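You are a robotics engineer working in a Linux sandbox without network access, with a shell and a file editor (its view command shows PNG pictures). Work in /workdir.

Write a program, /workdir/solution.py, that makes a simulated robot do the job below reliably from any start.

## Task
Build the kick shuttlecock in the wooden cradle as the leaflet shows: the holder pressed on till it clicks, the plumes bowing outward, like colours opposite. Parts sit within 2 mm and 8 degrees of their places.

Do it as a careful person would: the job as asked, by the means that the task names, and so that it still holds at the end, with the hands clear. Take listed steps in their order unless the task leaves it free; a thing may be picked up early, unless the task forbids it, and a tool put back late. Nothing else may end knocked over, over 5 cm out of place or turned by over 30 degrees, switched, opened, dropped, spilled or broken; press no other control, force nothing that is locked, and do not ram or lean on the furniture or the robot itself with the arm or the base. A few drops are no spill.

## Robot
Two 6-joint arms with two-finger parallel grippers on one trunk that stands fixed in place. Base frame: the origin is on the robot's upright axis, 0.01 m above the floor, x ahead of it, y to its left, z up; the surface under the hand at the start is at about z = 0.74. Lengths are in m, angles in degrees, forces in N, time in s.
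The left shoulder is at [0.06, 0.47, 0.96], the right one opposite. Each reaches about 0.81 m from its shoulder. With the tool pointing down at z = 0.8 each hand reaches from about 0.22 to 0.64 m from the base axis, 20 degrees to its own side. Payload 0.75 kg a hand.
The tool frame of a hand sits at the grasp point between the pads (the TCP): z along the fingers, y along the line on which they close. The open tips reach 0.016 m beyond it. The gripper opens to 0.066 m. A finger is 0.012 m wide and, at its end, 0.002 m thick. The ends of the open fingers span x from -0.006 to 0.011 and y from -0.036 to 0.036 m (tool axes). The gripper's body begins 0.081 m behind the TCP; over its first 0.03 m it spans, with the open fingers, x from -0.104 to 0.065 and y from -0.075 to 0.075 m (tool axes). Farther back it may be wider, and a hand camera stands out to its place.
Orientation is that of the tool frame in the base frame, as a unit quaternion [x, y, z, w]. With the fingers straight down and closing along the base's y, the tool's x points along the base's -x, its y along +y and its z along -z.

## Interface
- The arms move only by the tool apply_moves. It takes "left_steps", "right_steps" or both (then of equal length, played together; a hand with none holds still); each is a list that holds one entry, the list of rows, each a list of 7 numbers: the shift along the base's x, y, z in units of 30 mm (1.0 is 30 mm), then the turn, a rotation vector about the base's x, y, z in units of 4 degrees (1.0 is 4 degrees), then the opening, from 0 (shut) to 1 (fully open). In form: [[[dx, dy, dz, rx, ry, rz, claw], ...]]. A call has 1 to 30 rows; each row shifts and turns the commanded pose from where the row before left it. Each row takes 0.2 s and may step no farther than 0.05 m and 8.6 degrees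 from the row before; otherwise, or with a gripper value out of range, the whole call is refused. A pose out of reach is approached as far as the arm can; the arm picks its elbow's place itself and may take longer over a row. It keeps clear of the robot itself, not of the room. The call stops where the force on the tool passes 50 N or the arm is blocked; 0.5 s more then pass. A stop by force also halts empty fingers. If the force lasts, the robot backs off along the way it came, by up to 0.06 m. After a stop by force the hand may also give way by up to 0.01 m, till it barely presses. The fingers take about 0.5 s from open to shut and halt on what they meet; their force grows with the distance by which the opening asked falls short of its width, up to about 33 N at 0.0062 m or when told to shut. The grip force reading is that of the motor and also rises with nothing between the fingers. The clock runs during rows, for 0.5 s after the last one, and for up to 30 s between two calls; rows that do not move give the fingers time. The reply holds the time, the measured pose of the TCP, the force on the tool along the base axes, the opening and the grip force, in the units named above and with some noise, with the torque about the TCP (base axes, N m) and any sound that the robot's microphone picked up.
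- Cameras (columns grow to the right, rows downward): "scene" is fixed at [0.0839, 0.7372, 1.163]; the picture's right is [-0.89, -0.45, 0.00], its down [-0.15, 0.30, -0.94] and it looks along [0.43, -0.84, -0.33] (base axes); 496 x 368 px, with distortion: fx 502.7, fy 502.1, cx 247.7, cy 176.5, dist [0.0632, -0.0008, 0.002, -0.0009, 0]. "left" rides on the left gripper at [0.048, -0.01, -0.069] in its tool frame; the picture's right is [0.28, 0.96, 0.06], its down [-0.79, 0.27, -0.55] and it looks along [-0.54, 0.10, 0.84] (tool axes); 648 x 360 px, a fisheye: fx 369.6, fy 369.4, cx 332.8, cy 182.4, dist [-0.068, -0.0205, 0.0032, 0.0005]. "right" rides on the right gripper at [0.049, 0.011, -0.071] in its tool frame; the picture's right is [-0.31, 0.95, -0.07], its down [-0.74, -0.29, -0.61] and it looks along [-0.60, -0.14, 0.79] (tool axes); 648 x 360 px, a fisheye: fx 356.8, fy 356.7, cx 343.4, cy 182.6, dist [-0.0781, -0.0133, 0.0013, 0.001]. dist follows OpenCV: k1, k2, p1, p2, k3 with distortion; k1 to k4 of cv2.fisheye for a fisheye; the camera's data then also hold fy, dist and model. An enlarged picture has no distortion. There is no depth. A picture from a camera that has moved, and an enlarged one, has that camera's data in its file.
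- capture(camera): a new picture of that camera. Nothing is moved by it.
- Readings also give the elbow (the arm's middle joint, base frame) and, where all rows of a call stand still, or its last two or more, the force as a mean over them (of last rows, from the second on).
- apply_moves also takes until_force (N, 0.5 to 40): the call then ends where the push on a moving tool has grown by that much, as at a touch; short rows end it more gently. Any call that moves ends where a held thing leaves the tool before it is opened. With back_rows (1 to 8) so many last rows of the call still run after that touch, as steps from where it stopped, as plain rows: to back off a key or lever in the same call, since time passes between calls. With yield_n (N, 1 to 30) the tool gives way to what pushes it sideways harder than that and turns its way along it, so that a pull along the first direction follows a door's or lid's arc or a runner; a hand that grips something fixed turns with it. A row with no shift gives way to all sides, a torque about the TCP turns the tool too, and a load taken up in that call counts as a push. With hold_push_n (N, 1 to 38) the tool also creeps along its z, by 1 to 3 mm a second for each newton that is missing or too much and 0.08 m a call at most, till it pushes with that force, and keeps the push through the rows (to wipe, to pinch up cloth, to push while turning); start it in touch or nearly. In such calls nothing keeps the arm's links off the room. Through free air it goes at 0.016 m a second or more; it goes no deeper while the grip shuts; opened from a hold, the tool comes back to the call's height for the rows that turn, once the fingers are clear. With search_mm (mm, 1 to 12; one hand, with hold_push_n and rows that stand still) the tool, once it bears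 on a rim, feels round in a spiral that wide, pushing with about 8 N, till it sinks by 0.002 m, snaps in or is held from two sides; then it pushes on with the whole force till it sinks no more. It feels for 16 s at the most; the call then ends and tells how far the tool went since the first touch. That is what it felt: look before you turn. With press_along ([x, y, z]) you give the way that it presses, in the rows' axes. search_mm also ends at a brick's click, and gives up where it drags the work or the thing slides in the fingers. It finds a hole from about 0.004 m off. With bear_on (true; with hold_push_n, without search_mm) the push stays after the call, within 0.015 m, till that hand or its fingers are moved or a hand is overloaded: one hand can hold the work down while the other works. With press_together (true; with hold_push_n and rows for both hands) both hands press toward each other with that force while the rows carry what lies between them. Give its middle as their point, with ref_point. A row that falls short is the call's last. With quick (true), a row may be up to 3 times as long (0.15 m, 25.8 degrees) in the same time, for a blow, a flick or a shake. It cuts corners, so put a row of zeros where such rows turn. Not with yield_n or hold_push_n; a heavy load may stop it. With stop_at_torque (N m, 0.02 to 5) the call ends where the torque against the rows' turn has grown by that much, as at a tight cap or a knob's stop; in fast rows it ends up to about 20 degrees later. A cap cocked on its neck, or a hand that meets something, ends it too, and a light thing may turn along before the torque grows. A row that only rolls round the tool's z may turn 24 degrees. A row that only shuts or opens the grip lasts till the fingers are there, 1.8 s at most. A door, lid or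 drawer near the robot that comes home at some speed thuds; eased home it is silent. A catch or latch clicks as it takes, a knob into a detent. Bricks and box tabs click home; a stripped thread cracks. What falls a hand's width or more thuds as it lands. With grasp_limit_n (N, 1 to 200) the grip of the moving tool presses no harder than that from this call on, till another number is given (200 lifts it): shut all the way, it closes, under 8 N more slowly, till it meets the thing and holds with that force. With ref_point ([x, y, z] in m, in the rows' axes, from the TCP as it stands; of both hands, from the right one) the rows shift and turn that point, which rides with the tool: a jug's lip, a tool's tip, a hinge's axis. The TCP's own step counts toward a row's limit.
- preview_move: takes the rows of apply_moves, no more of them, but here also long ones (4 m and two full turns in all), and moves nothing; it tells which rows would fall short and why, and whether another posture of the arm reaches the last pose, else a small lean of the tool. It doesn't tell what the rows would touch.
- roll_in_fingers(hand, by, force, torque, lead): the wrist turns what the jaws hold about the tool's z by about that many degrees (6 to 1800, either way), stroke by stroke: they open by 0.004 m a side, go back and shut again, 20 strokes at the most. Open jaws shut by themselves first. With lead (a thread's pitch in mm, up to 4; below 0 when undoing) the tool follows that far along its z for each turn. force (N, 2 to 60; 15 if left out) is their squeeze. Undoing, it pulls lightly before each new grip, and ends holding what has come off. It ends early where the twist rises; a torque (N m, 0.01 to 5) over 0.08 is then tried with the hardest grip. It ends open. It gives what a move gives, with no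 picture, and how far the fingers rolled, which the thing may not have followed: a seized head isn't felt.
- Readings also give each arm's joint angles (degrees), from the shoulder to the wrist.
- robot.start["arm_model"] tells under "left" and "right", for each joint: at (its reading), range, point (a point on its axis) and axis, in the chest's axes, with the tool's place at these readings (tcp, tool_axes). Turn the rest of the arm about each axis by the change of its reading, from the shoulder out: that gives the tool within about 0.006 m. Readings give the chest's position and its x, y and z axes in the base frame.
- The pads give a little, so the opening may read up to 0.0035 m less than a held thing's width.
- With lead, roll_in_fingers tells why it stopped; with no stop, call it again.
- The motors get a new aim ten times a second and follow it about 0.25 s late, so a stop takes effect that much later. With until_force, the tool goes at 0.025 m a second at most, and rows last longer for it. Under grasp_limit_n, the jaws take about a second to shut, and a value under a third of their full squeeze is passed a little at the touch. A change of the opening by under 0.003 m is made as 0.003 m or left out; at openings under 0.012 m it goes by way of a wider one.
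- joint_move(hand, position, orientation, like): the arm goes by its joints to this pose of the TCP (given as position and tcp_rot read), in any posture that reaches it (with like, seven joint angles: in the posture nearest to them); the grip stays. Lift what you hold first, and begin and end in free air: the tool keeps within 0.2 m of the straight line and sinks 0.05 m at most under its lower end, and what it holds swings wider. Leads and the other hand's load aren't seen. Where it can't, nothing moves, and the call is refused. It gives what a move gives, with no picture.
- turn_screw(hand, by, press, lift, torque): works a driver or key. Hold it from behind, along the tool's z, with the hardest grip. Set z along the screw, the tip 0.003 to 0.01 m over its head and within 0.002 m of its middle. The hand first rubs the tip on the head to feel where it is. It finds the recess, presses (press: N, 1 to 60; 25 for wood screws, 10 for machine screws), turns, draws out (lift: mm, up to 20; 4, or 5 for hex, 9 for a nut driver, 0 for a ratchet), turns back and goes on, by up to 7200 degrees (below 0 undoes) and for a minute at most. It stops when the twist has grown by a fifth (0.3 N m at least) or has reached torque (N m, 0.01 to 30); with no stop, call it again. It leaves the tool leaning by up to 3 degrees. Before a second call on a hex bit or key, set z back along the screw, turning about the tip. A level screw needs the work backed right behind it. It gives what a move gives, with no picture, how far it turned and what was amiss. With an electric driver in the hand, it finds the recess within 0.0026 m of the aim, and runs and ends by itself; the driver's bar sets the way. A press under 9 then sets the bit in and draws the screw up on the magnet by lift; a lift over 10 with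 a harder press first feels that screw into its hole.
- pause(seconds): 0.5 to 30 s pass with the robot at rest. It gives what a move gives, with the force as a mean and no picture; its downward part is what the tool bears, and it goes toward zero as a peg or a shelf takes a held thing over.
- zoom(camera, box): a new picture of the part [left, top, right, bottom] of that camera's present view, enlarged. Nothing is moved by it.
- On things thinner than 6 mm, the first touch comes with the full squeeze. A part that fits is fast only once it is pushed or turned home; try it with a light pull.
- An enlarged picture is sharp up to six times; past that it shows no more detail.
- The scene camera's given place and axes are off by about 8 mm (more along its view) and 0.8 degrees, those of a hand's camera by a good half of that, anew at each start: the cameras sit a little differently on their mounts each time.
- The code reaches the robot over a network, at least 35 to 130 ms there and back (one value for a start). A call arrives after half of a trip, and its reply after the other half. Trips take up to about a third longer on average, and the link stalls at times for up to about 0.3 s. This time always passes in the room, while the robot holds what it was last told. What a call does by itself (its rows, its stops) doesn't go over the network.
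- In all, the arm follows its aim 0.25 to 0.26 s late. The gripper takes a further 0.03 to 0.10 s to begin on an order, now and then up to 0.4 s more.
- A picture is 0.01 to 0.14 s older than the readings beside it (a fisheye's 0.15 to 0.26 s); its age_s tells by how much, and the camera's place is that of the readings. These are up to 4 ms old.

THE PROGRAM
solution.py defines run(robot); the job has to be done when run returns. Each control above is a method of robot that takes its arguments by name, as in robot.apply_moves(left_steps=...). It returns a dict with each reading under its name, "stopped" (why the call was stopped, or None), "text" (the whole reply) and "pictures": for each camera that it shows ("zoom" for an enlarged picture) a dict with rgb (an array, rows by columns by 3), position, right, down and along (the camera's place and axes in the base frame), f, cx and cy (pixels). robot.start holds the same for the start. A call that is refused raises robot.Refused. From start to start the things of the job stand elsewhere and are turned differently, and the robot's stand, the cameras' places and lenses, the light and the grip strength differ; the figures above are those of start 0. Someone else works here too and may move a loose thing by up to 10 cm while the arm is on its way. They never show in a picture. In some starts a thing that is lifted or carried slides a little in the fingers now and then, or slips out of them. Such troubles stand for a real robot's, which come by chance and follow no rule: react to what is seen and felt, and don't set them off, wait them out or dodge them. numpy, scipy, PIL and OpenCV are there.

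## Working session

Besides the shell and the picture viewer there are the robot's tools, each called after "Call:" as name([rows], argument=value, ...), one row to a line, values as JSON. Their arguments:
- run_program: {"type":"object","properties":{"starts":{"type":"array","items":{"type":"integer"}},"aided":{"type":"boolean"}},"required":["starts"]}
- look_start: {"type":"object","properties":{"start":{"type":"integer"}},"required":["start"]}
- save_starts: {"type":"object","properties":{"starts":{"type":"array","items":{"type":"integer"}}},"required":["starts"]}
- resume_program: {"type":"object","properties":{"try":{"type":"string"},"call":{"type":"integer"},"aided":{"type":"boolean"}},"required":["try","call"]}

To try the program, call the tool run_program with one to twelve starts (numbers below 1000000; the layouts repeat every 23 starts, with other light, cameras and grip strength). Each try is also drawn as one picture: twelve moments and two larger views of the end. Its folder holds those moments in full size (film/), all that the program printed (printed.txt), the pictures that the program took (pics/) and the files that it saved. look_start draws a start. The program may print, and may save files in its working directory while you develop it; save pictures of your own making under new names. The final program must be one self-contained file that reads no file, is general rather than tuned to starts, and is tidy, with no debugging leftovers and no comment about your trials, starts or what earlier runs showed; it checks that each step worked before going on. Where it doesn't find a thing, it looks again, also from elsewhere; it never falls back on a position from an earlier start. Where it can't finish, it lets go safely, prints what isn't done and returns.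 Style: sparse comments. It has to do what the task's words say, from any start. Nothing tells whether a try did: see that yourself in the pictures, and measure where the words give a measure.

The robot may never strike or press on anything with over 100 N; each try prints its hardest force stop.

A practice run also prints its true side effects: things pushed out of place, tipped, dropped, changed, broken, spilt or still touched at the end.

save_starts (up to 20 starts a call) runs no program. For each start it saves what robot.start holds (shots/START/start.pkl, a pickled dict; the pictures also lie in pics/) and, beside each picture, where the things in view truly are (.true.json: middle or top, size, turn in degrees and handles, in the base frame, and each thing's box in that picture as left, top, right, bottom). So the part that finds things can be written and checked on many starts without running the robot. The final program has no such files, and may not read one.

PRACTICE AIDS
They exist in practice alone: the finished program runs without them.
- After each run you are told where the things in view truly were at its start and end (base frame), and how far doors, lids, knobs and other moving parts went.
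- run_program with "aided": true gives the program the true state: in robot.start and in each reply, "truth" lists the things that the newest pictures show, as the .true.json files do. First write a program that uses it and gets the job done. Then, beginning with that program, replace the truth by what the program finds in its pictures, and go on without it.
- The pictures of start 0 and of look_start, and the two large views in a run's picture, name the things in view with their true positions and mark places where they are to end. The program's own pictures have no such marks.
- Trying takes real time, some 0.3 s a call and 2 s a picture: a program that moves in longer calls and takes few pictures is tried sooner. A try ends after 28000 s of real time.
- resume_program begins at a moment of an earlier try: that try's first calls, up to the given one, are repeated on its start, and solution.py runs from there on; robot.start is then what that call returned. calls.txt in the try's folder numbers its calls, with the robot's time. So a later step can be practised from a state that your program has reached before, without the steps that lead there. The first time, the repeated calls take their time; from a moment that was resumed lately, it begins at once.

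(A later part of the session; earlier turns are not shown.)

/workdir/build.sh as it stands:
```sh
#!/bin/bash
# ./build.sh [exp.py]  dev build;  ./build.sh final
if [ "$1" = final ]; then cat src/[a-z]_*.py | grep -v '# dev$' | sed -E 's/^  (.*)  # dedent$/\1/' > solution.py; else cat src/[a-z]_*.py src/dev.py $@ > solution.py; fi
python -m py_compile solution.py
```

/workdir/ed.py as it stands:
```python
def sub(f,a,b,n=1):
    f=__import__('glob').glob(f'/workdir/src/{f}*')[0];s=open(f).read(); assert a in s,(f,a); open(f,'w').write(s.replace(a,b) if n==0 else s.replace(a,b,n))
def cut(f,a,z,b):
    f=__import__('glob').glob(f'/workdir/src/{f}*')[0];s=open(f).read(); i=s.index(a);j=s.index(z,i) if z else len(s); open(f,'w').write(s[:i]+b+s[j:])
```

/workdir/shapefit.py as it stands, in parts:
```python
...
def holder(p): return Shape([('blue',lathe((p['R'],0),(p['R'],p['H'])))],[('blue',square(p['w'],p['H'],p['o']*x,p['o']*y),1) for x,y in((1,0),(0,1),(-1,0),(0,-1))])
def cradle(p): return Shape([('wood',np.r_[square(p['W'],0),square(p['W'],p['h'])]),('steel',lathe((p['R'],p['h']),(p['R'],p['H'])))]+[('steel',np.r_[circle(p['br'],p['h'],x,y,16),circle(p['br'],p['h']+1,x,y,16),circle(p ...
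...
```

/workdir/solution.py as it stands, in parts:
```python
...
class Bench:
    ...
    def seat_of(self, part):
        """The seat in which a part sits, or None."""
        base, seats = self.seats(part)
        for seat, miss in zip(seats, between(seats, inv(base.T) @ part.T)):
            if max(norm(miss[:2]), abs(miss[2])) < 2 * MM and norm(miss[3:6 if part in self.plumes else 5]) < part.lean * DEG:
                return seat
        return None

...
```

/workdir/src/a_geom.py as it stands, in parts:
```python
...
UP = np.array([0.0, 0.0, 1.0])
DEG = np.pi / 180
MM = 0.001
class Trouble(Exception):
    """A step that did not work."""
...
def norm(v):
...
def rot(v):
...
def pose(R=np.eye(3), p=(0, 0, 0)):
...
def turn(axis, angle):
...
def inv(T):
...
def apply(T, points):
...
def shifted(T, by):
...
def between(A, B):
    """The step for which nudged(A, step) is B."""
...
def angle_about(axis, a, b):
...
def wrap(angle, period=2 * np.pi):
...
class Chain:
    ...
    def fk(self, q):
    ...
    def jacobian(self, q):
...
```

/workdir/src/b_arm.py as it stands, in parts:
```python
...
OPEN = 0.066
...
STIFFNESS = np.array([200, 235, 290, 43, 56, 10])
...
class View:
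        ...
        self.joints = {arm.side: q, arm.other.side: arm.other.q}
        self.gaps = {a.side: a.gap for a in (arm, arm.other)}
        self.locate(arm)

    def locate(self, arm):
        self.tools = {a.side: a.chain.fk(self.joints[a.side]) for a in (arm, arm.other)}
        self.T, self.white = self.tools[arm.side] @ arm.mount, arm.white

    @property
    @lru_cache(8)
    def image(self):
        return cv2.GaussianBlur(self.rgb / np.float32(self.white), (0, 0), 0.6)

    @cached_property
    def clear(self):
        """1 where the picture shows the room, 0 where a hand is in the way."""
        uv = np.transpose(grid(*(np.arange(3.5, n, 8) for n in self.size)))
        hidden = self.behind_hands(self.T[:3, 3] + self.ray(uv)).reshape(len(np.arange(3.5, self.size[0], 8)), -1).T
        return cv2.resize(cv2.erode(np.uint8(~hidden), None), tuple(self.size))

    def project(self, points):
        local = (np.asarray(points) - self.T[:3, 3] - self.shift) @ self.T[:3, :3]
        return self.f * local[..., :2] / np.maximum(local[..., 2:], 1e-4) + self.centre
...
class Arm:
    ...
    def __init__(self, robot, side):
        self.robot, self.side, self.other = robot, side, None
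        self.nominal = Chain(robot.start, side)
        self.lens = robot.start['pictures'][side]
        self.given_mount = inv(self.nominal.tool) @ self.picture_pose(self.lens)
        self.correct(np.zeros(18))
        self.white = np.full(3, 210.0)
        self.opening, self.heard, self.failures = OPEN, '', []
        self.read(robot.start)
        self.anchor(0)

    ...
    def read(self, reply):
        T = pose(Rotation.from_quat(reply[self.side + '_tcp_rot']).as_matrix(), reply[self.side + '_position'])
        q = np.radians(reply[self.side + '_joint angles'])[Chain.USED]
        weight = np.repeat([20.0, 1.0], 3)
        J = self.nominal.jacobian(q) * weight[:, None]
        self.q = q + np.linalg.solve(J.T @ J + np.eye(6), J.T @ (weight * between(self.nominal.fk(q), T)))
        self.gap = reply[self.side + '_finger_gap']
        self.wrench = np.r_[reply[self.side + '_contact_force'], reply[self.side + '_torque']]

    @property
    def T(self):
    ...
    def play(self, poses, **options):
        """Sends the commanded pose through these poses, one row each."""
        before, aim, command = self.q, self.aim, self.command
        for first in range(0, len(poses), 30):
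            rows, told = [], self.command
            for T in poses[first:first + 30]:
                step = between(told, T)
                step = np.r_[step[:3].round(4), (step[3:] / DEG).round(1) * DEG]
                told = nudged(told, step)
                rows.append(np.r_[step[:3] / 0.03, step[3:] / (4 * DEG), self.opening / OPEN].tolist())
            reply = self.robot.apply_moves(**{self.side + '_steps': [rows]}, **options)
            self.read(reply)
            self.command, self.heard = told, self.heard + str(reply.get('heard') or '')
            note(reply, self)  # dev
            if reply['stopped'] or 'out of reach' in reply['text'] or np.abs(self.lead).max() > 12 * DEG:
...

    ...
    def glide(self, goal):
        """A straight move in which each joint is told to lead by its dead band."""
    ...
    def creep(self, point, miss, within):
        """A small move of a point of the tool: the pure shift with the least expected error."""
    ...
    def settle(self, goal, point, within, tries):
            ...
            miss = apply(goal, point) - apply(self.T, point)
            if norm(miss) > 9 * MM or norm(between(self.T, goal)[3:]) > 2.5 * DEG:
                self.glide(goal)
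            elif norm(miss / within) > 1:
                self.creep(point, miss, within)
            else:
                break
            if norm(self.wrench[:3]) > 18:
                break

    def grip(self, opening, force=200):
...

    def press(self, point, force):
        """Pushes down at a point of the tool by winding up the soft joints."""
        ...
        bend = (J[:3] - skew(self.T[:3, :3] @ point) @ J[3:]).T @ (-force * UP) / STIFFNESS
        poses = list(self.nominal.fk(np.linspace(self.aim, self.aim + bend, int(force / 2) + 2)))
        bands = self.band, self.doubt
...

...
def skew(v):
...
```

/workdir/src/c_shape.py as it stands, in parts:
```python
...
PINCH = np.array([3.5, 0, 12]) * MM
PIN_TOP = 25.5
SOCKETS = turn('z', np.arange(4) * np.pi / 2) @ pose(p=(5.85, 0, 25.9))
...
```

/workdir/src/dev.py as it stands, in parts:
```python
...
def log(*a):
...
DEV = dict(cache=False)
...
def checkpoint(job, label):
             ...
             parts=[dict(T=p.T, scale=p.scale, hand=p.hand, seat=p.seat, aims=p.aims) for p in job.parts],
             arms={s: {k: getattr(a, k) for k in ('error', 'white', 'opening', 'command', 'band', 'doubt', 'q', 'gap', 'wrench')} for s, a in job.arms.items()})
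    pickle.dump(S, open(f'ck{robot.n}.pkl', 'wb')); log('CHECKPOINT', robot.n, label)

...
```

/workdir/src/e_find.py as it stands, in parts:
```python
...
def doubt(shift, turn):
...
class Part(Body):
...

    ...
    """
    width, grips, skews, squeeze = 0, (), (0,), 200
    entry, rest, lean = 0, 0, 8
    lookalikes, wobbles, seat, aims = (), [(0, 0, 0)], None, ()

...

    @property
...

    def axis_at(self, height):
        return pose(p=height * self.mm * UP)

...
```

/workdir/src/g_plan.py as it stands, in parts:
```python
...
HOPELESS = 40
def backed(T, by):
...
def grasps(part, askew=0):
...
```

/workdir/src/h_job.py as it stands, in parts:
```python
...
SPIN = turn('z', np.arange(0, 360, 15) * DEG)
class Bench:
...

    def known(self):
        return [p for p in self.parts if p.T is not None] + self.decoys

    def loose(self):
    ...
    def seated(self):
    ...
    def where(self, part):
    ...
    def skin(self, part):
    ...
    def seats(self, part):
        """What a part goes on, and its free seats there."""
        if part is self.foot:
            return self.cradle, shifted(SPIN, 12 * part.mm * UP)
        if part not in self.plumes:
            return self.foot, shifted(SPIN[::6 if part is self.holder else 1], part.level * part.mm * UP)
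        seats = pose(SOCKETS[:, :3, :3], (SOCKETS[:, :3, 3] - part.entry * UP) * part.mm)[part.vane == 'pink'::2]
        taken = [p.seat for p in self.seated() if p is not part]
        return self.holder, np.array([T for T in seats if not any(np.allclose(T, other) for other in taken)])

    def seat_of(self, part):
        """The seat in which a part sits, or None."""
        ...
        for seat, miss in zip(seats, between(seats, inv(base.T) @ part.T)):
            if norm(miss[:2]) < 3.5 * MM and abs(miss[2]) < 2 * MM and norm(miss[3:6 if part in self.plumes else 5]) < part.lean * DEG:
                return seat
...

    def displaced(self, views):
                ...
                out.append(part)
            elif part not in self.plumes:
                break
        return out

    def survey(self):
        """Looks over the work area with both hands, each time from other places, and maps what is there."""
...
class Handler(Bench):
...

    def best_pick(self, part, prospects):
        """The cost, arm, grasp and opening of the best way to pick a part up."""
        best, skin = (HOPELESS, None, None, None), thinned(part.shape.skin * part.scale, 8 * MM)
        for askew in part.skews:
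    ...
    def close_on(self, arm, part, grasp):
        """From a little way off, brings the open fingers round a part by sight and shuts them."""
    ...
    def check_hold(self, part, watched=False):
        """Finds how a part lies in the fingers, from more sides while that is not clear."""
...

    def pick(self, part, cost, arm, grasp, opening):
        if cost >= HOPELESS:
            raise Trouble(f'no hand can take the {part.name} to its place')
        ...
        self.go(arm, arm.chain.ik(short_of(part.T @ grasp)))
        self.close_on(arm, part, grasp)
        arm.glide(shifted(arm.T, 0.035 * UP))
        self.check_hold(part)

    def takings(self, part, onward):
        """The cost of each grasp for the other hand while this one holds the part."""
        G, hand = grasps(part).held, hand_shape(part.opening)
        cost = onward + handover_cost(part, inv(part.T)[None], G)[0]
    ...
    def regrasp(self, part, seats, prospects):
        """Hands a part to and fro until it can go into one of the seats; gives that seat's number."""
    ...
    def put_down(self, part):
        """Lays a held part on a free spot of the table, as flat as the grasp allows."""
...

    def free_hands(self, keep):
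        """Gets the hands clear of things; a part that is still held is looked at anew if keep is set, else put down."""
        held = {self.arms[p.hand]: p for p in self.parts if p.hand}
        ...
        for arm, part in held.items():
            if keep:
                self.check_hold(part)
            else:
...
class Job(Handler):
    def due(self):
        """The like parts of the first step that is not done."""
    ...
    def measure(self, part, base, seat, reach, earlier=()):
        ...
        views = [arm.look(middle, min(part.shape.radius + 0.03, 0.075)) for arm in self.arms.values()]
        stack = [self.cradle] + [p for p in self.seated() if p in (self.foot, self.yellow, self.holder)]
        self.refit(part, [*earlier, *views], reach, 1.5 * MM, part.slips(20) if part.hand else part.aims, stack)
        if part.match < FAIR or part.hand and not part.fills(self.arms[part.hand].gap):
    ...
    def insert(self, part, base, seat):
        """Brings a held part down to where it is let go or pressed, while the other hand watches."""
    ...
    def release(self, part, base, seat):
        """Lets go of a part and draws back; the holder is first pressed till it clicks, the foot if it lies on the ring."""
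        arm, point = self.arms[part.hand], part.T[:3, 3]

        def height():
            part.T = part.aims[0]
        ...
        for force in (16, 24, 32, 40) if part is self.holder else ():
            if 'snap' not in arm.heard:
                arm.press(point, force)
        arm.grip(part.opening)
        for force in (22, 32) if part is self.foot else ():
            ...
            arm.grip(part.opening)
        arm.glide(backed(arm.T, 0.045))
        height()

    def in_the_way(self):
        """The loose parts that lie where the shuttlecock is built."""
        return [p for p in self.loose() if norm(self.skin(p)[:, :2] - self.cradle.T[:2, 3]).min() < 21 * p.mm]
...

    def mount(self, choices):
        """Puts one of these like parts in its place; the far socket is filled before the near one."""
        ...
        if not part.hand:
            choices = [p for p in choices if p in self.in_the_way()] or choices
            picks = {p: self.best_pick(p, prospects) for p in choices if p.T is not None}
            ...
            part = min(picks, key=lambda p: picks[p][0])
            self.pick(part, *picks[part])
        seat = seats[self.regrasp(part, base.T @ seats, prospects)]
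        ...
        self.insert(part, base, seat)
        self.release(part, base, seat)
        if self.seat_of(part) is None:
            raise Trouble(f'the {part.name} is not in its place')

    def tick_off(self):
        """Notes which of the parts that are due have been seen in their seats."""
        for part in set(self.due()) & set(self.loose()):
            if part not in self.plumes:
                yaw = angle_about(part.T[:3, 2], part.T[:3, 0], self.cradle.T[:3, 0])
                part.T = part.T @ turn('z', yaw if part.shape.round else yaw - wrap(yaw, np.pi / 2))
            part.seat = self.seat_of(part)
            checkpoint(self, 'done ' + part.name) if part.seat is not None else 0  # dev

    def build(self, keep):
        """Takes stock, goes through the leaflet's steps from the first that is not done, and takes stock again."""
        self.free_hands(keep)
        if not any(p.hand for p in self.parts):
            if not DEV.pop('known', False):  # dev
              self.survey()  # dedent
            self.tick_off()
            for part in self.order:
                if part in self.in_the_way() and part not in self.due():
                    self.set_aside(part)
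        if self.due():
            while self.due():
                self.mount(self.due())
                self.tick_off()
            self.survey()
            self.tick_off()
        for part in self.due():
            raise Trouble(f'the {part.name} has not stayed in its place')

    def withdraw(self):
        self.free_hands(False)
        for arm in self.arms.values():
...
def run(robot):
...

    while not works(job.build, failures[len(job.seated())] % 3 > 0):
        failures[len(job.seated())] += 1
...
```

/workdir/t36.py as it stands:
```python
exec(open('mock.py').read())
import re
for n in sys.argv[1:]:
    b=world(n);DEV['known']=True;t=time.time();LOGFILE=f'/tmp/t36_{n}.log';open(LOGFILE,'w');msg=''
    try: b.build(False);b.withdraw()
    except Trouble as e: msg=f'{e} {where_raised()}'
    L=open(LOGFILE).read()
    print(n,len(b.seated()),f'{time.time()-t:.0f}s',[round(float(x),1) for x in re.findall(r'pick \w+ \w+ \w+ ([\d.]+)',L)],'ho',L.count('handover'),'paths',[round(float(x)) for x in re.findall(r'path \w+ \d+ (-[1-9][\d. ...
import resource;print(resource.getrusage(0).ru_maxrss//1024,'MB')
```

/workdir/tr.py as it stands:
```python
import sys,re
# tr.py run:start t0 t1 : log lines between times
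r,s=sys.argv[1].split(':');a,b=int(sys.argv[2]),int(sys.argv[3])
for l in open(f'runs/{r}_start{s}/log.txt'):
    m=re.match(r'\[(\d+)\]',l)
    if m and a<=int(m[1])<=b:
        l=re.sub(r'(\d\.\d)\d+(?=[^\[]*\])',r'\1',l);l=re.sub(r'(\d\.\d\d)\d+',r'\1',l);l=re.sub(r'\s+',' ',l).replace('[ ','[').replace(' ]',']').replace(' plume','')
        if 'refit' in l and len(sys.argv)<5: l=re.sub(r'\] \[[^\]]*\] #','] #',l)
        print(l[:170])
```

View /tmp/m.png

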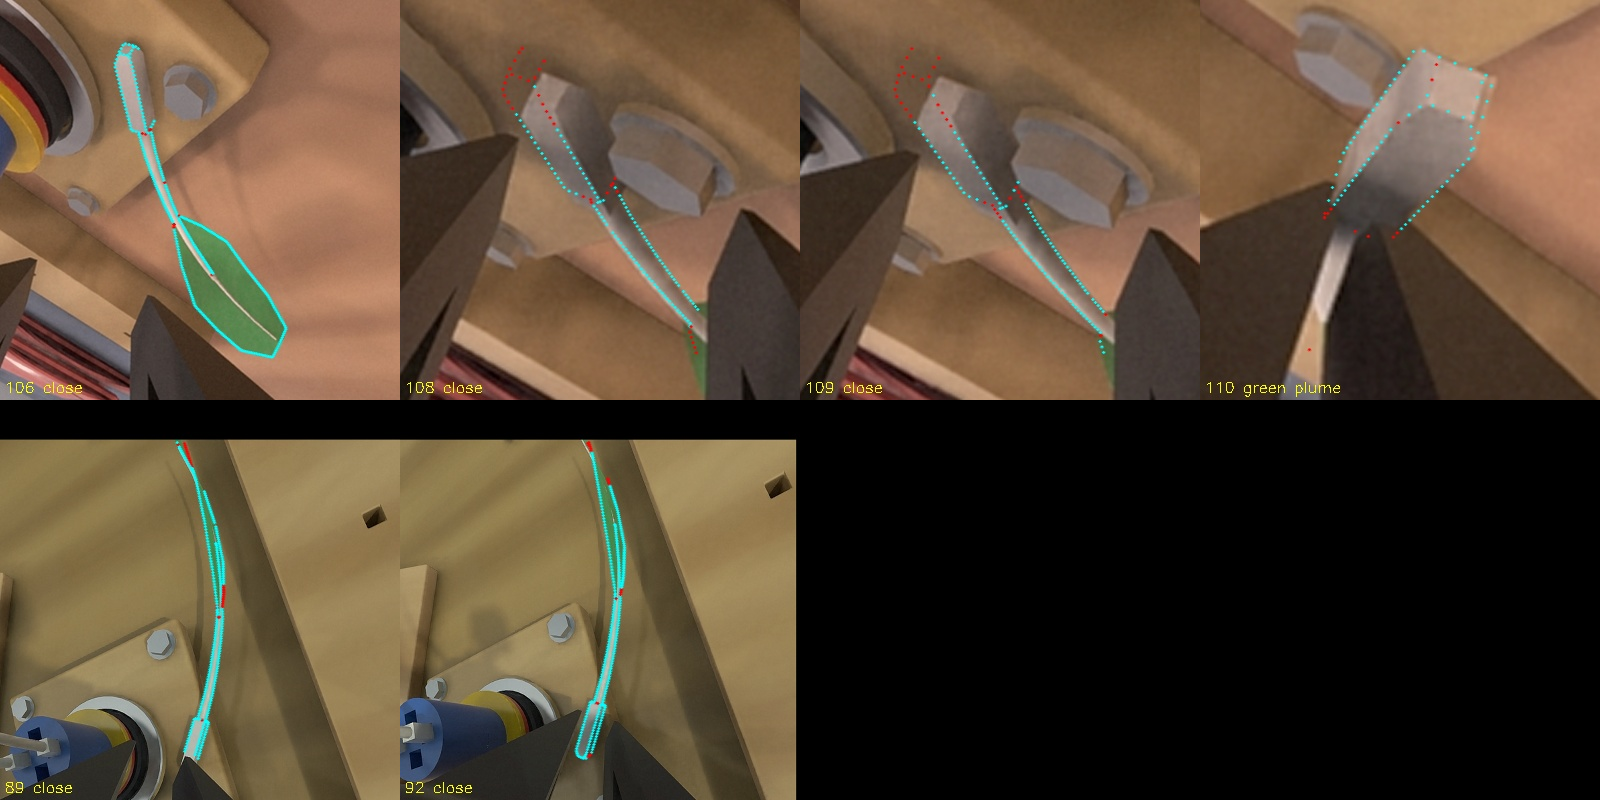

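```bash
cd /workdir; cp -r src old/src_039b
cat > /tmp/e.py <<'E'
from ed import *
sub('h_',"if max(norm(miss[:2]), abs(miss[2])) < 2 * MM and norm(miss[3:6 if part in self.plumes else 5]) < part.lean * DEG:",
"if norm(miss[:2]) < 3.5 * MM and abs(miss[2]) < 2 * MM and norm(miss[3:6 if part in self.plumes else 5]) < part.lean * DEG:")
sub('b_','''            if norm(miss) > 9 * MM or norm(between(self.T, goal)[3:]) > 2.5 * DEG:
                self.glide(goal)
            elif norm(miss / within) > 1:
                self.creep(point, miss, within)
            else:
                break
''','''            if norm(miss) > 9 * MM or norm(between(self.T, goal)[3:]) > 2.5 * DEG:
                self.glide(goal)
            elif norm(miss / within) > 1:
                self.creep(point, miss, within)
            else:
                break
            if norm(self.wrench[:3]) > 18:
                break
''')
E
PYTHONPATH=. python /tmp/e.py; python tr.py 039:4 1000 1250 | grep -vE 'path' | head -40; grep -n "SOCKETS\|PIN_TOP" src/c_shape.py; sed -n 1,200p src/f_room.py
```

```text
[1002] close pink 0.28 187 [-1. -0.3 0.4 -1.2 0.5 1.2] #77 
[1014] refit pink 0.62 158 1 [] #78 
[1014] hold 3.2 [0.7 -0.8 0.3 -0.5 1.7 1.9] pinch [-0.4 2.0 10.8] 
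[1022] refit pink 0.72 385 0 [] #79 
[1022] hold 3.2 [3.8 0.0 1.9 1.6 3.8 0.6] pinch [0.1 2.2 7.3] 
[1022] direct or taken inf 2.11 
[1022] handover 1.10 [13.1 46.7 81.7 71.1 95.1 -6.4] [69.5 55.3 71.5 -155.8 39.9 -66.0] [0.4 0.1 0.8] [1.8 0. 45.2] 
[1045] refit pink 0.71 262 0 [] #80 
[1045] hold 3.2 [0.4 -0.3 -0.6 -0.5 -0.1 -0.0] pinch [-0.2 1.5 7.0] 
[1046] close pink 0.69 106 [0.0 0.3 -0.0 0.1 -0.1 0.5] #81 
[1050] close pink 0.69 98 [-0.3 0.5 -0.3 0.4 -0.0 0.4] #82 
[1052] close pink 0.69 94 [-0.4 0.7 -0.4 0.5 0.1 0.5] #83 
[1057] close pink 0.70 84 [-0.3 0.3 -0.4 0.3 0.1 0.3] #84 
[1066] refit pink 0.70 199 0 [] #85 
[1066] hold 2.2 [0.2 0.3 1.2 0.1 0.1 -1.2] pinch [2.2 -1.0 44.9] 
[1066] direct or taken 0.33 3.81 
[1066] CHECKPOINT 487 held pink 
[1085] refit pink 0.75 249 0 [0.7 0.4 0.7 0.7] #86 
[1085] off [-1.3 -16.2 37.6 -0.1 0.7 -0.6] [-0.4 1.8 2.3] [0.9 0.0 45.2] 
[1085] insert pink right 0.33 [71.0 33.2 96.3 -75.1 61.3 -44.8] [37.0 3.3 115.4 50.5 40.3 -32.7] 
[1091] refit pink 0.73 286 0 [0.7 0.5 0.7 0.7] #87 
[1091] off [1.8 -2.2 17.0 -1.0 -0.0 0.1] [0.6 -1. -3.8] [1.1 0.5 45.2] 
[1107] refit pink 0.80 473 0 [0.6 0.5 0.7 0.7] #88 
[1107] off [1.5 -1.8 17.1 -0.8 0.1 -0.3] [0.6 -1. -3.8] [1.6 0.8 44.9] 
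[1113] refit pink 0.80 477 0 [0.6 0.4 0.7 0.7] #89 
[1113] off [-0.0 -0.3 16.7 0.3 0.0 -0.6] [0.1 -2.4 2.] [1.4 0.6 45.2] 
[1116] refit pink 0.80 248 0 [0.6 0.4 0.7 0.6] #90 
[1116] off [0.1 -0.0 12.0 0.1 0.0 -0.7] [-2.6 -5.3 2.5] [1.4 0.9 45.4] 
[1128] refit pink 0.80 336 0 [0.6 0.4 0.7 0.6] #91 
[1128] off [0.3 0.2 -0.3 4.2 -0.1 -0.7] 
[1128] CHECKPOINT 517 done pink 
[1129] direct [3.5 1.4] 
[1140] pick green left 3.46 0.01 [1.8 -0. 45.2] [-0.4 -0.0 -0.8] [33.3 38.9 94.4 23.7 70.4 -72.1] 
[1157] close green 0.80 125 [0.4 -0.2 0.9 0.5 0.3 -0.3] #92 
[1159] close green 0.64 192 [0.1 -0.2 0.8 0.1 0.7 -0.4] #93 
[1161] close green 0.69 174 [0.1 -0.2 0.6 -0.1 1.0 -0.2] #94 
[1163] close green 0.71 173 [0.0 -0.1 0.7 -0.2 1.2 -0.1] #95 
[1167] refit green 0.67 115 1 [] #96 
[1167] hold 2.2 [0.0 0.8 -0.7 0.1 -0.0 1.2] pinch [1.9 -0.9 45.1] 
[1173] refit green 0.77 357 0 [] #97 
110:PIN_TOP = 25.5
111:SOCKETS = turn('z', np.arange(4) * np.pi / 2) @ pose(p=(5.85, 0, 25.9))
112:FOOT = Shape([('black', lathe((19, 0), (19, 8), (18, 9))), ('black', lathe((3.5, 9), (3.5, 24.5), (2.5, PIN_TOP)))], round=True)
114:               [('blue', apply(T, square(4.9, 0)), 1) for T in SOCKETS] + [('blue', circle(3.8, 0), -1)])


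# ---------------------------------------------------------------- the room

CELL = 1.5 * MM
HEIGHTS = np.arange(0, 90, 2.5) * MM
SHADES = 72


def mismatch(views, images, z):
    """For each cell of the work area, how much the views disagree if it is at this height."""
    size = tuple(np.ceil((AREA[1] - AREA[0]) / CELL).astype(int))
    total, squares, count = np.zeros(size + (9,), np.float32), np.zeros(size, np.float32), np.zeros(size, np.float32)
    for view, image in zip(views, images):
        lens = np.array([[view.f, 0, view.centre[0]], [0, view.f, view.centre[1]], [0, 0, 1]])
        plane = np.c_[[0, CELL, 0], [CELL, 0, 0], np.r_[AREA[0], z] - view.T[:3, 3]]
        flat = cv2.warpPerspective(image, lens @ view.T[:3, :3].T @ plane, size[::-1], flags=cv2.INTER_LINEAR | cv2.WARP_INVERSE_MAP)
        seen = cv2.erode(np.uint8(flat[..., 3] == 255), None)
        x, y, w, h = cv2.boundingRect(seen)
        if min(w, h) > 2:
            part = np.s_[y:y + h, x:x + w]
            colour = flat[part][..., :3] / np.float32(SHADES)
            slope = np.dstack([cv2.Sobel(colour, -1, 1, 0), cv2.Sobel(colour, -1, 0, 1)])
            slope /= np.sqrt(np.einsum('ijk,ijk->ij', slope, slope) + 0.05)[..., None]
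            looks = np.dstack([slope, cv2.transform(colour, 4 * np.eye(3) - 1.1)]) * seen[part][..., None]
            total[part] += looks
            squares[part] += np.einsum('ijk,ijk->ij', looks, looks)
            count[part] += seen[part]
    common = np.einsum('ijk,ijk->ij', total, total) / np.maximum(count, 1)
    return np.where(count < 3, np.nan, np.sqrt(np.abs(squares - common) / np.maximum(count - 1, 1)))


def backdrop(view, table, parts):
    """A view's colours on a log scale, with a mask for what is near and neither a hand nor a part."""
    covered = np.zeros_like(view.clear)
    for part in parts:
        for corners in part.shape.pieces:
            outline = np.int32(view.project(apply(part.pose_in(view), part.scale * corners)).clip(-9999, 9999))
            cv2.fillConvexPoly(covered, cv2.convexHull(outline), 1)
    descent = cv2.resize(-view.ray(4 * np.transpose(np.indices(view.size // 4)))[..., 2], tuple(view.size))
    usable = view.clear * (1 - cv2.dilate(covered, None)) * (descent > (view.T[2, 3] - table) / 0.6)
    return np.dstack([cv2.convertScaleAbs(SHADES * np.log1p(20 * view.image)), 255 * usable])


def smoothed(cost, caution):
    """Semi-global choice of a height for each cell; caution counts against height and against steps."""
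    total, prior = np.zeros_like(cost), 1.8 * HEIGHTS + 0.05 * (HEIGHTS > 0)
    for axis in (0, 1):
        for way in (1, -1):
            run = np.zeros_like(cost.take(0, axis), float)
            for line, out in zip(np.moveaxis(cost, axis, 0)[::way], np.moveaxis(total, axis, 0)[::way]):
                run = run - run.min(1, keepdims=True)
                run = line / caution + prior + np.minimum(np.minimum(run, 1.2), ndimage.minimum_filter1d(run, 3) + 0.3)
                out += run
    return ndimage.grey_opening(ndimage.median_filter(HEIGHTS[total.argmin(2)], 3), 3)


def height_map(views, table, parts):
    """Heights over the table of all but the parts, by a plane sweep; large level tops need less evidence."""
    images = [backdrop(view, table, parts) for view in views]
    flat = mismatch(views, images, table)
    usual = np.nanmedian(flat)
    flat[np.isnan(flat)] = usual
    cost = np.zeros(flat.shape + HEIGHTS.shape, np.float16)
    for k, height in enumerate(HEIGHTS):
        layer = mismatch(views, images, table + height)
        cost[..., k] = np.minimum(np.where(np.isnan(layer), flat, layer) - usual, 0.2)
    found, bold = smoothed(cost, 1), smoothed(cost, 1 / 3)
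    found *= ndimage.binary_propagation(ndimage.binary_erosion(found, iterations=4), mask=found > 0)
    for height in HEIGHTS[HEIGHTS > 0.03]:
        tops = ndimage.label(ndimage.binary_opening(abs(bold - height) < 3 * MM, iterations=2))[0]
        found[(tops > 0) & (np.bincount(tops.ravel())[tops] > 600)] = height
    return found


def room_points(heights, table, marks):
    """Points on the tops and walls of a height map, and columns under the marks on tall things."""
    foot = ndimage.minimum_filter(heights, 3)
    levels = HEIGHTS[2:, None, None]
    k, i, j = np.nonzero((levels < heights + MM) & (levels > foot - MM))
    low = np.c_[AREA[0] + CELL * np.c_[i, j], table + levels.ravel()[k]]
    tall = marks[marks[:, 2] > table + 0.07]
    tall = tall[(norm(tall[:, None] - tall) < 0.04).sum(1) > 3]
    columns = [(x, y, z) for x, y, top in tall for z in np.arange(top + 0.02, table, -0.01)]
    return thinned(np.r_[low, np.reshape(columns, (-1, 3))], 2.5 * MM)
```

```bash
cd /workdir; cat runs/03[789]_*/log.txt | grep NOTE | sed -E 's/.*NOTE [0-9.]+ //' | cut -c1-40 | sort | uniq -c; for f in runs/03[789]_*/log.txt; do echo -n "$(grep -c 'NOTE.*snap' $f) "; done; echo; python tr.py 039:4 880 905 | grep -E 'pick|close|TROU'; grep -B2 'close_on$' runs/03[79]_start{0,4,9}/log.txt 2>/dev/null | grep -E ' close ' | sed -E 's/ +/ /g' | cut -c1-140; python row.py 4 039:4:72 039:4:110 039:9:66 039:4:124
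```

```text
     17 None snap
      1 stopped in row 11 (left hand): the force
      1 stopped in row 2 (left hand): the force 
      1 stopped in row 3 (left hand): the held t
      1 stopped in row 9 (left hand): the held t
1 1 0 0 1 1 1 1 0 0 0 0 1 0 0 0 1 1 1 1 1 1 1 1 1 1 
[887] pick pink left 3.32 0.01 [0.2 0. 29.8] [0.0 -0.4 -0.9] [42.6 52.9 62.8 22.9 46.7 -38.0] 
[897] close pink 0.24 178 [-2.0 -2.2 2.1 0.5 0.0 -1.2] #72 
[897] TROUBLE the pink is not where it was expected build>mount>pick>close_on 
runs/037_start0/log.txt-[1722] close green plume 0.809 167 [-0.92 -0.16 -0.03 -0.18 -0.99 0.16] #125
runs/037_start0/log.txt-[1730] close green plume 0.212 152 [-0.97 -0.11 -0. -0.27 -0.97 0.21] #126
runs/039_start4/log.txt-[897] close pink plume 0.248 178 [-2.03 -2.2 2.16 0.53 0.08 -1.27] #72
runs/039_start4/log.txt-[1370] close green plume 0.239 145 [-3.09 -3.47 1.44 -0.13 0.78 0.95] #110
runs/039_start9/log.txt-[956] close pink plume 0.715 198 [ 2.58 -1.88 -0.98 -3.35 0.94 -0.25] #65
runs/039_start9/log.txt-[960] close pink plume 0.124 157 [ 2.75 -1.3 -0.88 -3.41 0.85 0.25] #66
```

View /tmp/m.png

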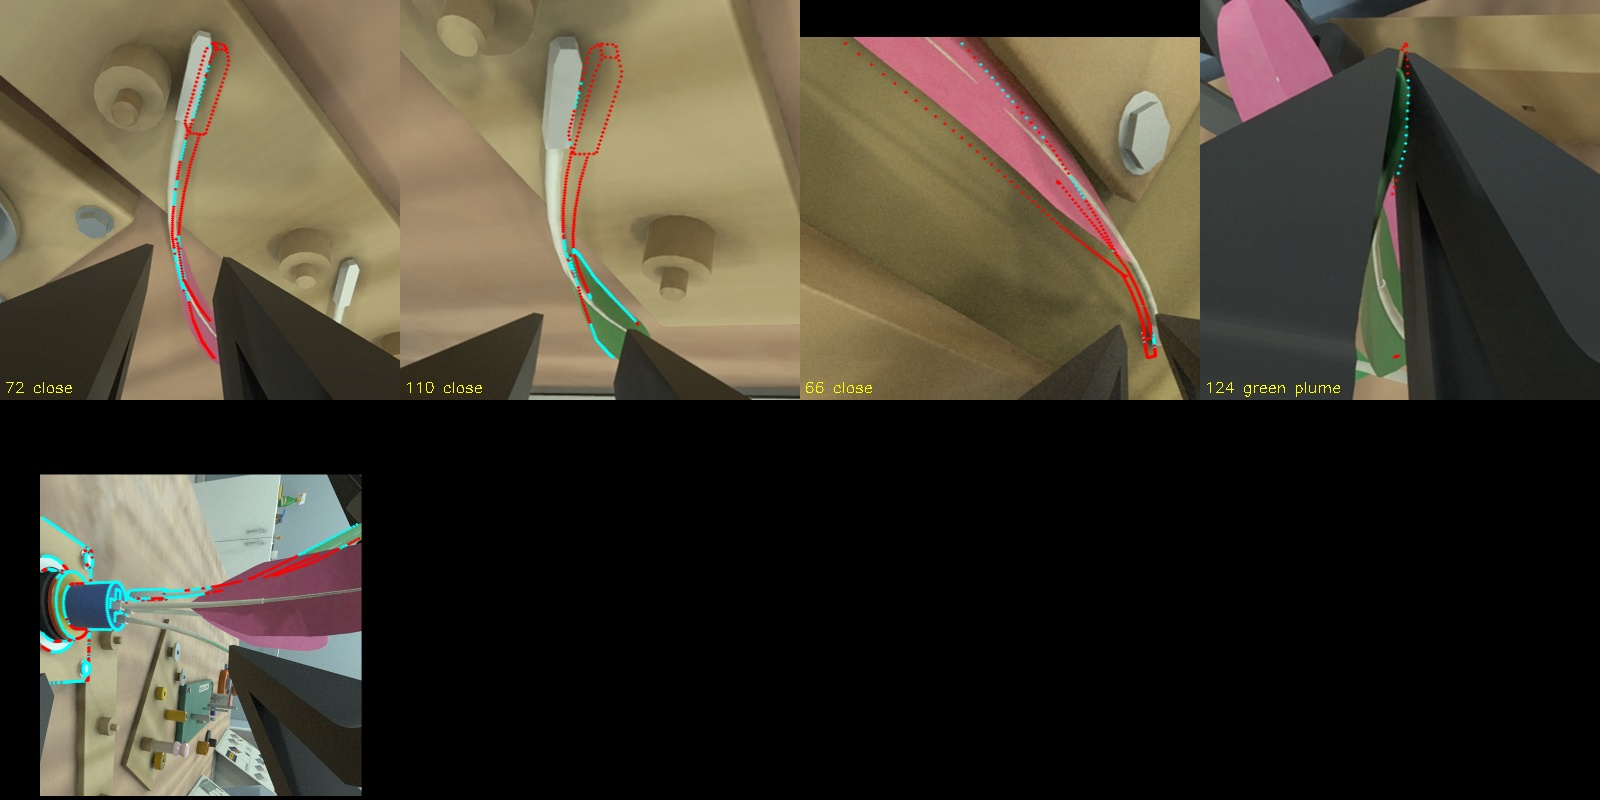

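```bash
cd /workdir; cat > /tmp/e.py <<'E'
from ed import *
# the click
sub('b_',"self.opening, self.heard, self.failures = OPEN, '', []","self.opening, self.clicked, self.failures = OPEN, False, []")
sub('b_',"self.command, self.heard = told, self.heard + str(reply.get('heard') or '')","self.command = told")
sub('b_',"""        self.wrench = np.r_[reply[self.side + '_contact_force'], reply[self.side + '_torque']]
""","""        self.wrench = np.r_[reply[self.side + '_contact_force'], reply[self.side + '_torque']]
        self.clicked |= 'snap' in str(reply.get('heard'))
""")
cut('b_',"    def press(self, point, force):","        poses = list(self.nominal.fk(np.linspace(self.aim, self.aim + bend",'''    def press(self, point, force, shift=(0, 0, 0)):
        """Pushes down at a point of the tool by winding up the soft joints; shift is how the work should give way."""
        J = self.chain.jacobian(self.q)
        bend = (J[:3] - skew(self.T[:3, :3] @ point) @ J[3:]).T @ (-force * UP) / STIFFNESS + inv(J)[:, :3] @ shift
''')
sub('h_','''    def known(self):
''','''    @property
    def clicked(self):
        """Whether the holder has clicked, which makes it one with the foot and the discs."""
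        return any(arm.clicked for arm in self.arms.values())

    def known(self):
''')
sub('h_','''        if part is self.foot:
            return self.cradle, shifted(SPIN, 12 * part.mm * UP)
        if part not in self.plumes:
            return self.foot, shifted(SPIN[::6 if part is self.holder else 1], part.level * part.mm * UP)
''','''        if part not in self.plumes:
            base, floor = (self.cradle, 12) if part is self.foot or self.clicked else (self.foot, 0)
            return base, shifted(SPIN[::6 if part is self.holder else 1], (floor + part.level) * part.mm * UP)
''')
sub('e_',"    entry, rest, lean = 0, 0, 8\n","    level, entry, rest, lean = 0, 0, 0, 8\n")
sub('h_',"norm(miss[:2]) < 3.5 * MM and","norm(miss[:2]) < 3 * MM and")
sub('h_','''            elif part not in self.plumes:
                break
        return out''','''            if part not in self.plumes and (self.clicked or part not in out):
                break
        return out''')
sub('h_',"if p in (self.foot, self.yellow, self.holder)]\n","if p in (self.foot, self.yellow, self.holder)][-2:]\n")
# take / pick
sub('h_',"    def pick(self, part, cost, arm, grasp, opening):\n","    def take(self, part, cost, arm, grasp, opening):\n")
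sub('h_','''        self.close_on(arm, part, grasp)
        arm.glide(shifted(arm.T, 0.035 * UP))
        self.check_hold(part)
''','''        self.close_on(arm, part, grasp)

    def lift(self, part):
        arm = self.arms[part.hand]
        arm.glide(shifted(arm.T, 0.035 * UP))
        self.check_hold(part)
''')
sub('h_','''    def free_hands(self, keep):
        """Gets the hands clear of things; a part that is still held is looked at anew if keep is set, else put down."""''',
'''    def free_hands(self, keep=()):
        """Gets the hands clear of things; a part that is still held is looked at anew if it is one to keep, else put down."""''')
sub('h_',"            if keep:\n","            if part in keep:\n")
sub('h_',"self.free_hands(False)","self.free_hands()")
sub('h_','''        arm, point = self.arms[part.hand], part.T[:3, 3]

        def height''','''        arm, point, home = self.arms[part.hand], part.T[:3, 3], apply(base.T @ seat, part.pivot)

        def height''')
sub('h_','''            if 'snap' not in arm.heard:
                arm.press(point, force)
''','''            arm.press(point, force, (home - apply(arm.T, PINCH)) * [1, 1, 0.6])
            if self.clicked:
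                break
''')
cut('h_',"    def in_the_way(self):","    def mount(self",'''    def easiest_pick(self, part):
        return self.best_pick(part, {arm: grasps(part).held_cost for arm in self.arms.values()})

    def in_the_way(self, part):
        """Whether a part lies loose where the shuttlecock is built."""
        return part in self.loose() and norm(self.skin(part)[:, :2] - self.cradle.T[:2, 3]).min() < 21 * part.mm

    def hemmed_in(self, part):
        """Whether a loose plume will be much harder to pick up from under those that go in before it."""
        if part not in self.plumes or part not in self.loose():
            return False
        sockets = self.cradle.T @ shifted(SOCKETS[[1, 3] + [0] * (part.vane == 'green')], 15 * MM * UP)
        room, now = self.room, self.easiest_pick(part)[0]
        self.room = np.concatenate([room, *apply(sockets, part.shape.skin * part.scale)])
        later, self.room = self.easiest_pick(part)[0], room
        log('  hemmed', part.name, now, later)  # dev
        return later > now + 3.5

    def set_aside(self, part):
        self.take(part, *self.easiest_pick(part))
        self.lift(part)
        self.put_down(part)
        self.survey()

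''')
sub('h_',"if p in self.in_the_way()] or choices","if self.in_the_way(p)] or choices")
cut('h_',"            self.pick(part, *picks[part])","        self.release(part, base, seat)\n        if self.seat_of",'''            self.take(part, *picks[part])
            misses = norm(between(base.T @ seats, self.where(part)) / doubt(6, 15)[:6])
            if part is self.holder and self.clicked and misses.min() < 1:
                return self.release(part, base, seats[misses.argmin()])
            self.lift(part)
        seat = seats[self.regrasp(part, base.T @ seats, prospects)]
        checkpoint(self, 'held ' + part.name)  # dev
        part.aims = base.T @ seat @ pose(rot(np.radians(part.wobbles)))
        self.insert(part, base, seat)
''')
sub('h_','''        self.release(part, base, seat)
        if self.seat_of(part) is None:
            raise Trouble(f'the {part.name} is not in its place')
''','''        self.release(part, base, seat)
''')
sub('h_','''        arm.glide(backed(arm.T, 0.045))
        height()
''','''        arm.glide(backed(arm.T, 0.045))
        height()
        if self.seat_of(part) is None:
            raise Trouble(f'the {part.name} is not in its place')
''')
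cut('h_',"    def tick_off(self):","    def withdraw(self)",'''    def tick_off(self):
        """Notes which of the parts that are due have been seen in their seats."""
        for part in (p for p in self.loose() if p in self.due()):
            if part not in self.plumes:
                yaw = angle_about(part.T[:3, 2], part.T[:3, 0], self.cradle.T[:3, 0])
                part.T = part.T @ turn('z', yaw if part.shape.round else yaw - wrap(yaw, np.pi / 2))
            part.seat = self.seat_of(part)
            checkpoint(self, 'done ' + part.name) if part.seat is not None else 0  # dev

    def build(self, setbacks):
        """Takes stock, goes through the leaflet's steps from the first that is not done, and takes stock again."""
        self.free_hands(self.due() if setbacks % 3 else ())
        if not any(p.hand for p in self.parts):
            if not DEV.pop('known', False):  # dev
              self.survey()  # dedent
            self.tick_off()
            for part in self.order:
                if part not in self.due() and (self.in_the_way(part) or setbacks < 4 and self.hemmed_in(part)):
                    self.set_aside(part)
        if self.due():
            while self.due():
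                self.mount(self.due())
                self.tick_off()
            self.survey()
            self.tick_off()
        for part in self.due():
            raise Trouble(f'the {part.name} has not stayed in its place')

''')
sub('h_',"failures[len(job.seated())] % 3 > 0):","failures[len(job.seated())]):")
sub('dev',"('error', 'white', 'opening',","('error', 'white', 'clicked', 'opening',")
E
PYTHONPATH=. python /tmp/e.py; ./build.sh; cat lib.py | head; sed -i 's/b.build(False)/b.build(0)/; s/L.count(.handover.)/L.count("handover"),"aside",L.count("put down")/' t36.py; (OMP_NUM_THREADS=1 python t36.py 3 13 5 > /tmp/a1 2>&1 &  OMP_NUM_THREADS=1 python t36.py 10 1 9 18 > /tmp/a2 2>&1; wait); cat /tmp/a1 /tmp/a2; grep -hE 'hemmed|put down' /tmp/t36_{3,13,10}.log
```

```text
import glob as _g
for _f in sorted(_g.glob('/workdir/src/[a-z]_*.py'))+['/workdir/src/dev.py']:
    exec(compile(open(_f).read(),_f,'exec'))
LOGFILE=None
from mont import mont
import glob,sys,json
3 9 75s [1.0, 0.5, 0.6, 0.5, 0.3, 0.9, 3.8, 11.3, 15.8] ho 3 aside 0 paths [-3, -2, -2, -2] 
13 9 117s [1.4, 0.8, 0.7, 0.8, 0.4, 0.5, 2.8, 5.7, 13.6] ho 3 aside 0 paths [-3] 
5 9 57s [1.0, 0.5, 0.5, 0.6, 0.4, 1.4, 1.5, 7.4, 10.0] ho 4 aside 0 paths [-2] 
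198 MB
10 9 67s [0.4, 0.8, 0.7, 0.8, 0.5, 0.8, 4.7, 5.8, 16.5] ho 4 aside 0 paths [-1, -1] 
1 9 59s [0.1, 0.8, 0.5, 1.1, 0.2, 0.7, 2.6, 6.5, 3.7] ho 4 aside 0 paths [-2] 
9 9 56s [0.3, 0.8, 0.7, 0.8, 0.5, 2.4, 3.9, 5.5, 3.5] ho 3 aside 0 paths [-2] 
18 9 53s [0.1, 0.4, 0.3, 0.3, 0.2, 1.3, 4.7, 4.2, 6.2] ho 4 aside 0 paths [-2] 
213 MB
[2]   hemmed pink plume 0.646 0.646
[4]   hemmed pink plume 0.422 0.422
[13]   hemmed green plume 10.397 10.597
[19]   hemmed green plume 1.964 1.964
[77]   hemmed pink plume 0.232 0.232
[78]   hemmed pink plume 0.489 0.489
[81]   hemmed green plume 1.855 1.855
[83]   hemmed green plume 0.866 0.866
[1]   hemmed pink plume 0.525 0.525
[3]   hemmed pink plume 0.841 0.832
[6]   hemmed green plume 1.348 1.348
[11]   hemmed green plume 2.358 2.358
```

```bash
cd /workdir; cat > /tmp/e.py <<'E'
from ed import *
sub('h_',"""        sockets = self.cradle.T @ shifted(SOCKETS[[1, 3] + [0] * (part.vane == 'green')], 15 * MM * UP)
        room, now = self.room, self.easiest_pick(part)[0]
        self.room = np.concatenate([room, *apply(sockets, part.shape.skin * part.scale)])
""","""        crown = self.cradle.T @ shifted(part.sockets, (FLOOR + self.holder.level) * part.mm * UP)
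        room, now = self.room, self.easiest_pick(part)[0]
        self.room = np.concatenate([room, *apply(crown[[1, 3] + [0] * (part.vane == 'green')], part.shape.skin * part.scale)])
""")
sub('h_',"(self.cradle, 12) if","(self.cradle, FLOOR) if")
sub('c_',"PIN_TOP = 25.5","FLOOR, PIN_TOP = 12, 25.5")
sub('h_',"        seats = pose(SOCKETS[:, :3, :3], (SOCKETS[:, :3, 3] - part.entry * UP) * part.mm)[part.vane == 'pink'::2]\n","        seats = part.sockets[part.vane == 'pink'::2]\n")
sub('e_',"""    def axis_at(self, height):
        slope""","""    @property
    def sockets(self):
        return pose(SOCKETS[:, :3, :3], (SOCKETS[:, :3, 3] - self.entry * UP) * self.mm)

    def axis_at(self, height):
        slope""")
E
PYTHONPATH=. python /tmp/e.py; ./build.sh; (OMP_NUM_THREADS=1 python t36.py 3 13 5 > /tmp/a1 2>&1 &  OMP_NUM_THREADS=1 python t36.py 10 1 9 18 > /tmp/a2 2>&1; wait); cat /tmp/a1 /tmp/a2; grep -hE 'hemmed|put down' /tmp/t36_{3,13,10,5,1}.log
```

```text
3 9 76s [2.0, 1.0, 0.5, 0.6, 0.5, 0.3, 0.9, 3.8, 3.8, 15.8] ho 2 aside 1 paths [-3, -2] 
13 9 80s [1.9, 1.4, 0.8, 0.7, 0.8, 0.4, 0.5, 2.8, 2.0, 3.9] ho 2 aside 1 paths [-3] 
5 9 56s [1.0, 0.5, 0.5, 0.6, 0.4, 1.4, 1.5, 7.4, 10.0] ho 4 aside 0 paths [-2] 
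196 MB
10 9 69s [2.4, 0.4, 0.8, 0.7, 0.8, 0.5, 0.8, 4.5, 5.8, 2.0] ho 3 aside 1 paths [-1, -1] 
1 9 63s [0.1, 0.8, 0.5, 1.1, 0.2, 0.7, 2.6, 6.5, 3.7] ho 4 aside 0 paths [-2] 
9 9 58s [0.3, 0.8, 0.7, 0.8, 0.5, 2.4, 3.9, 5.5, 3.5] ho 3 aside 0 paths [-2] 
18 9 54s [0.1, 0.4, 0.3, 0.3, 0.2, 1.3, 4.7, 4.2, 6.2] ho 4 aside 0 paths [-2] 
216 MB
[2]   hemmed pink plume 0.646 0.646
[5]   hemmed pink plume 0.422 0.422
[15]   hemmed green plume 10.397 10.597
[42]   hemmed green plume 1.964 6.438
[44] put down green plume 0.157 [ 0.26  0.22 -0.94  0.34  0.15  0.79] 0.015 0.098
[79]   hemmed pink plume 0.232 0.288
[80]   hemmed pink plume 0.489 0.489
[110]   hemmed green plume 1.855 9.13
[112] put down green plume 0.185 [ 0.32  0.56 -0.77  0.4   0.31  0.78] 0.014 0.1
[114]   hemmed green plume 0.866 0.835
[2]   hemmed pink plume 0.525 0.525
[3]   hemmed pink plume 0.841 0.832
[10]   hemmed green plume 1.348 2.389
[27]   hemmed green plume 2.358 12.403
[29] put down green plume 0.243 [ 0.26 -0.22 -0.94  0.31 -0.23  0.78] 0.015 0.107
[158]   hemmed pink plume 0.987 1.163
[162]   hemmed pink plume 1.302 1.304
[168]   hemmed green plume 3.024 5.46
[169]   hemmed green plume 0.476 0.476
[71]   hemmed pink plume 0.46 0.46
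[73]   hemmed pink plume 0.527 0.528
[78]   hemmed green plume 1.286 1.382
[79]   hemmed green plume 0.821 1.666
```

```bash
cd /workdir; cat > /tmp/e.py <<'E'
from ed import *
sub('h_',"    def best_pick(self, part, prospects):","    def best_pick(self, part, prospects, limit=HOPELESS):")
sub('h_',"best, skin = (HOPELESS, None, None, None)","best, skin = (limit, None, None, None)")
sub('h_',"""    def easiest_pick(self, part):
        return self.best_pick(part, {arm: grasps(part).held_cost for arm in self.arms.values()})""","""    def easiest_pick(self, part, limit=HOPELESS):
        return self.best_pick(part, {arm: grasps(part).held_cost for arm in self.arms.values()}, limit)""")
sub('h_',"room, now = self.room, self.easiest_pick(part)[0]","room, limit = self.room, self.easiest_pick(part)[0] + 3.5")
sub('h_',"""        later, self.room = self.easiest_pick(part)[0], room
        log('  hemmed', part.name, now, later)  # dev
        return later > now + 3.5""","""        later, self.room = self.easiest_pick(part, limit)[0], room
        log('  hemmed', part.name, limit, later) if later >= limit else 0  # dev
        return limit <= later < HOPELESS""")
E
PYTHONPATH=. python /tmp/e.py; ./build.sh; OMP_NUM_THREADS=1 python t36.py 10
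```

```text
10 9 67s [2.4, 0.4, 0.8, 0.7, 0.8, 0.5, 0.8, 4.5, 5.8, 2.0] ho 3 aside 1 paths [-1, -1] 
157 MB
```

Call:
save_starts(starts=[34])

```text
shots/34: start.pkl, pics/000_scene.true.json, pics/000_right.true.json, pics/000_left.true.json
```

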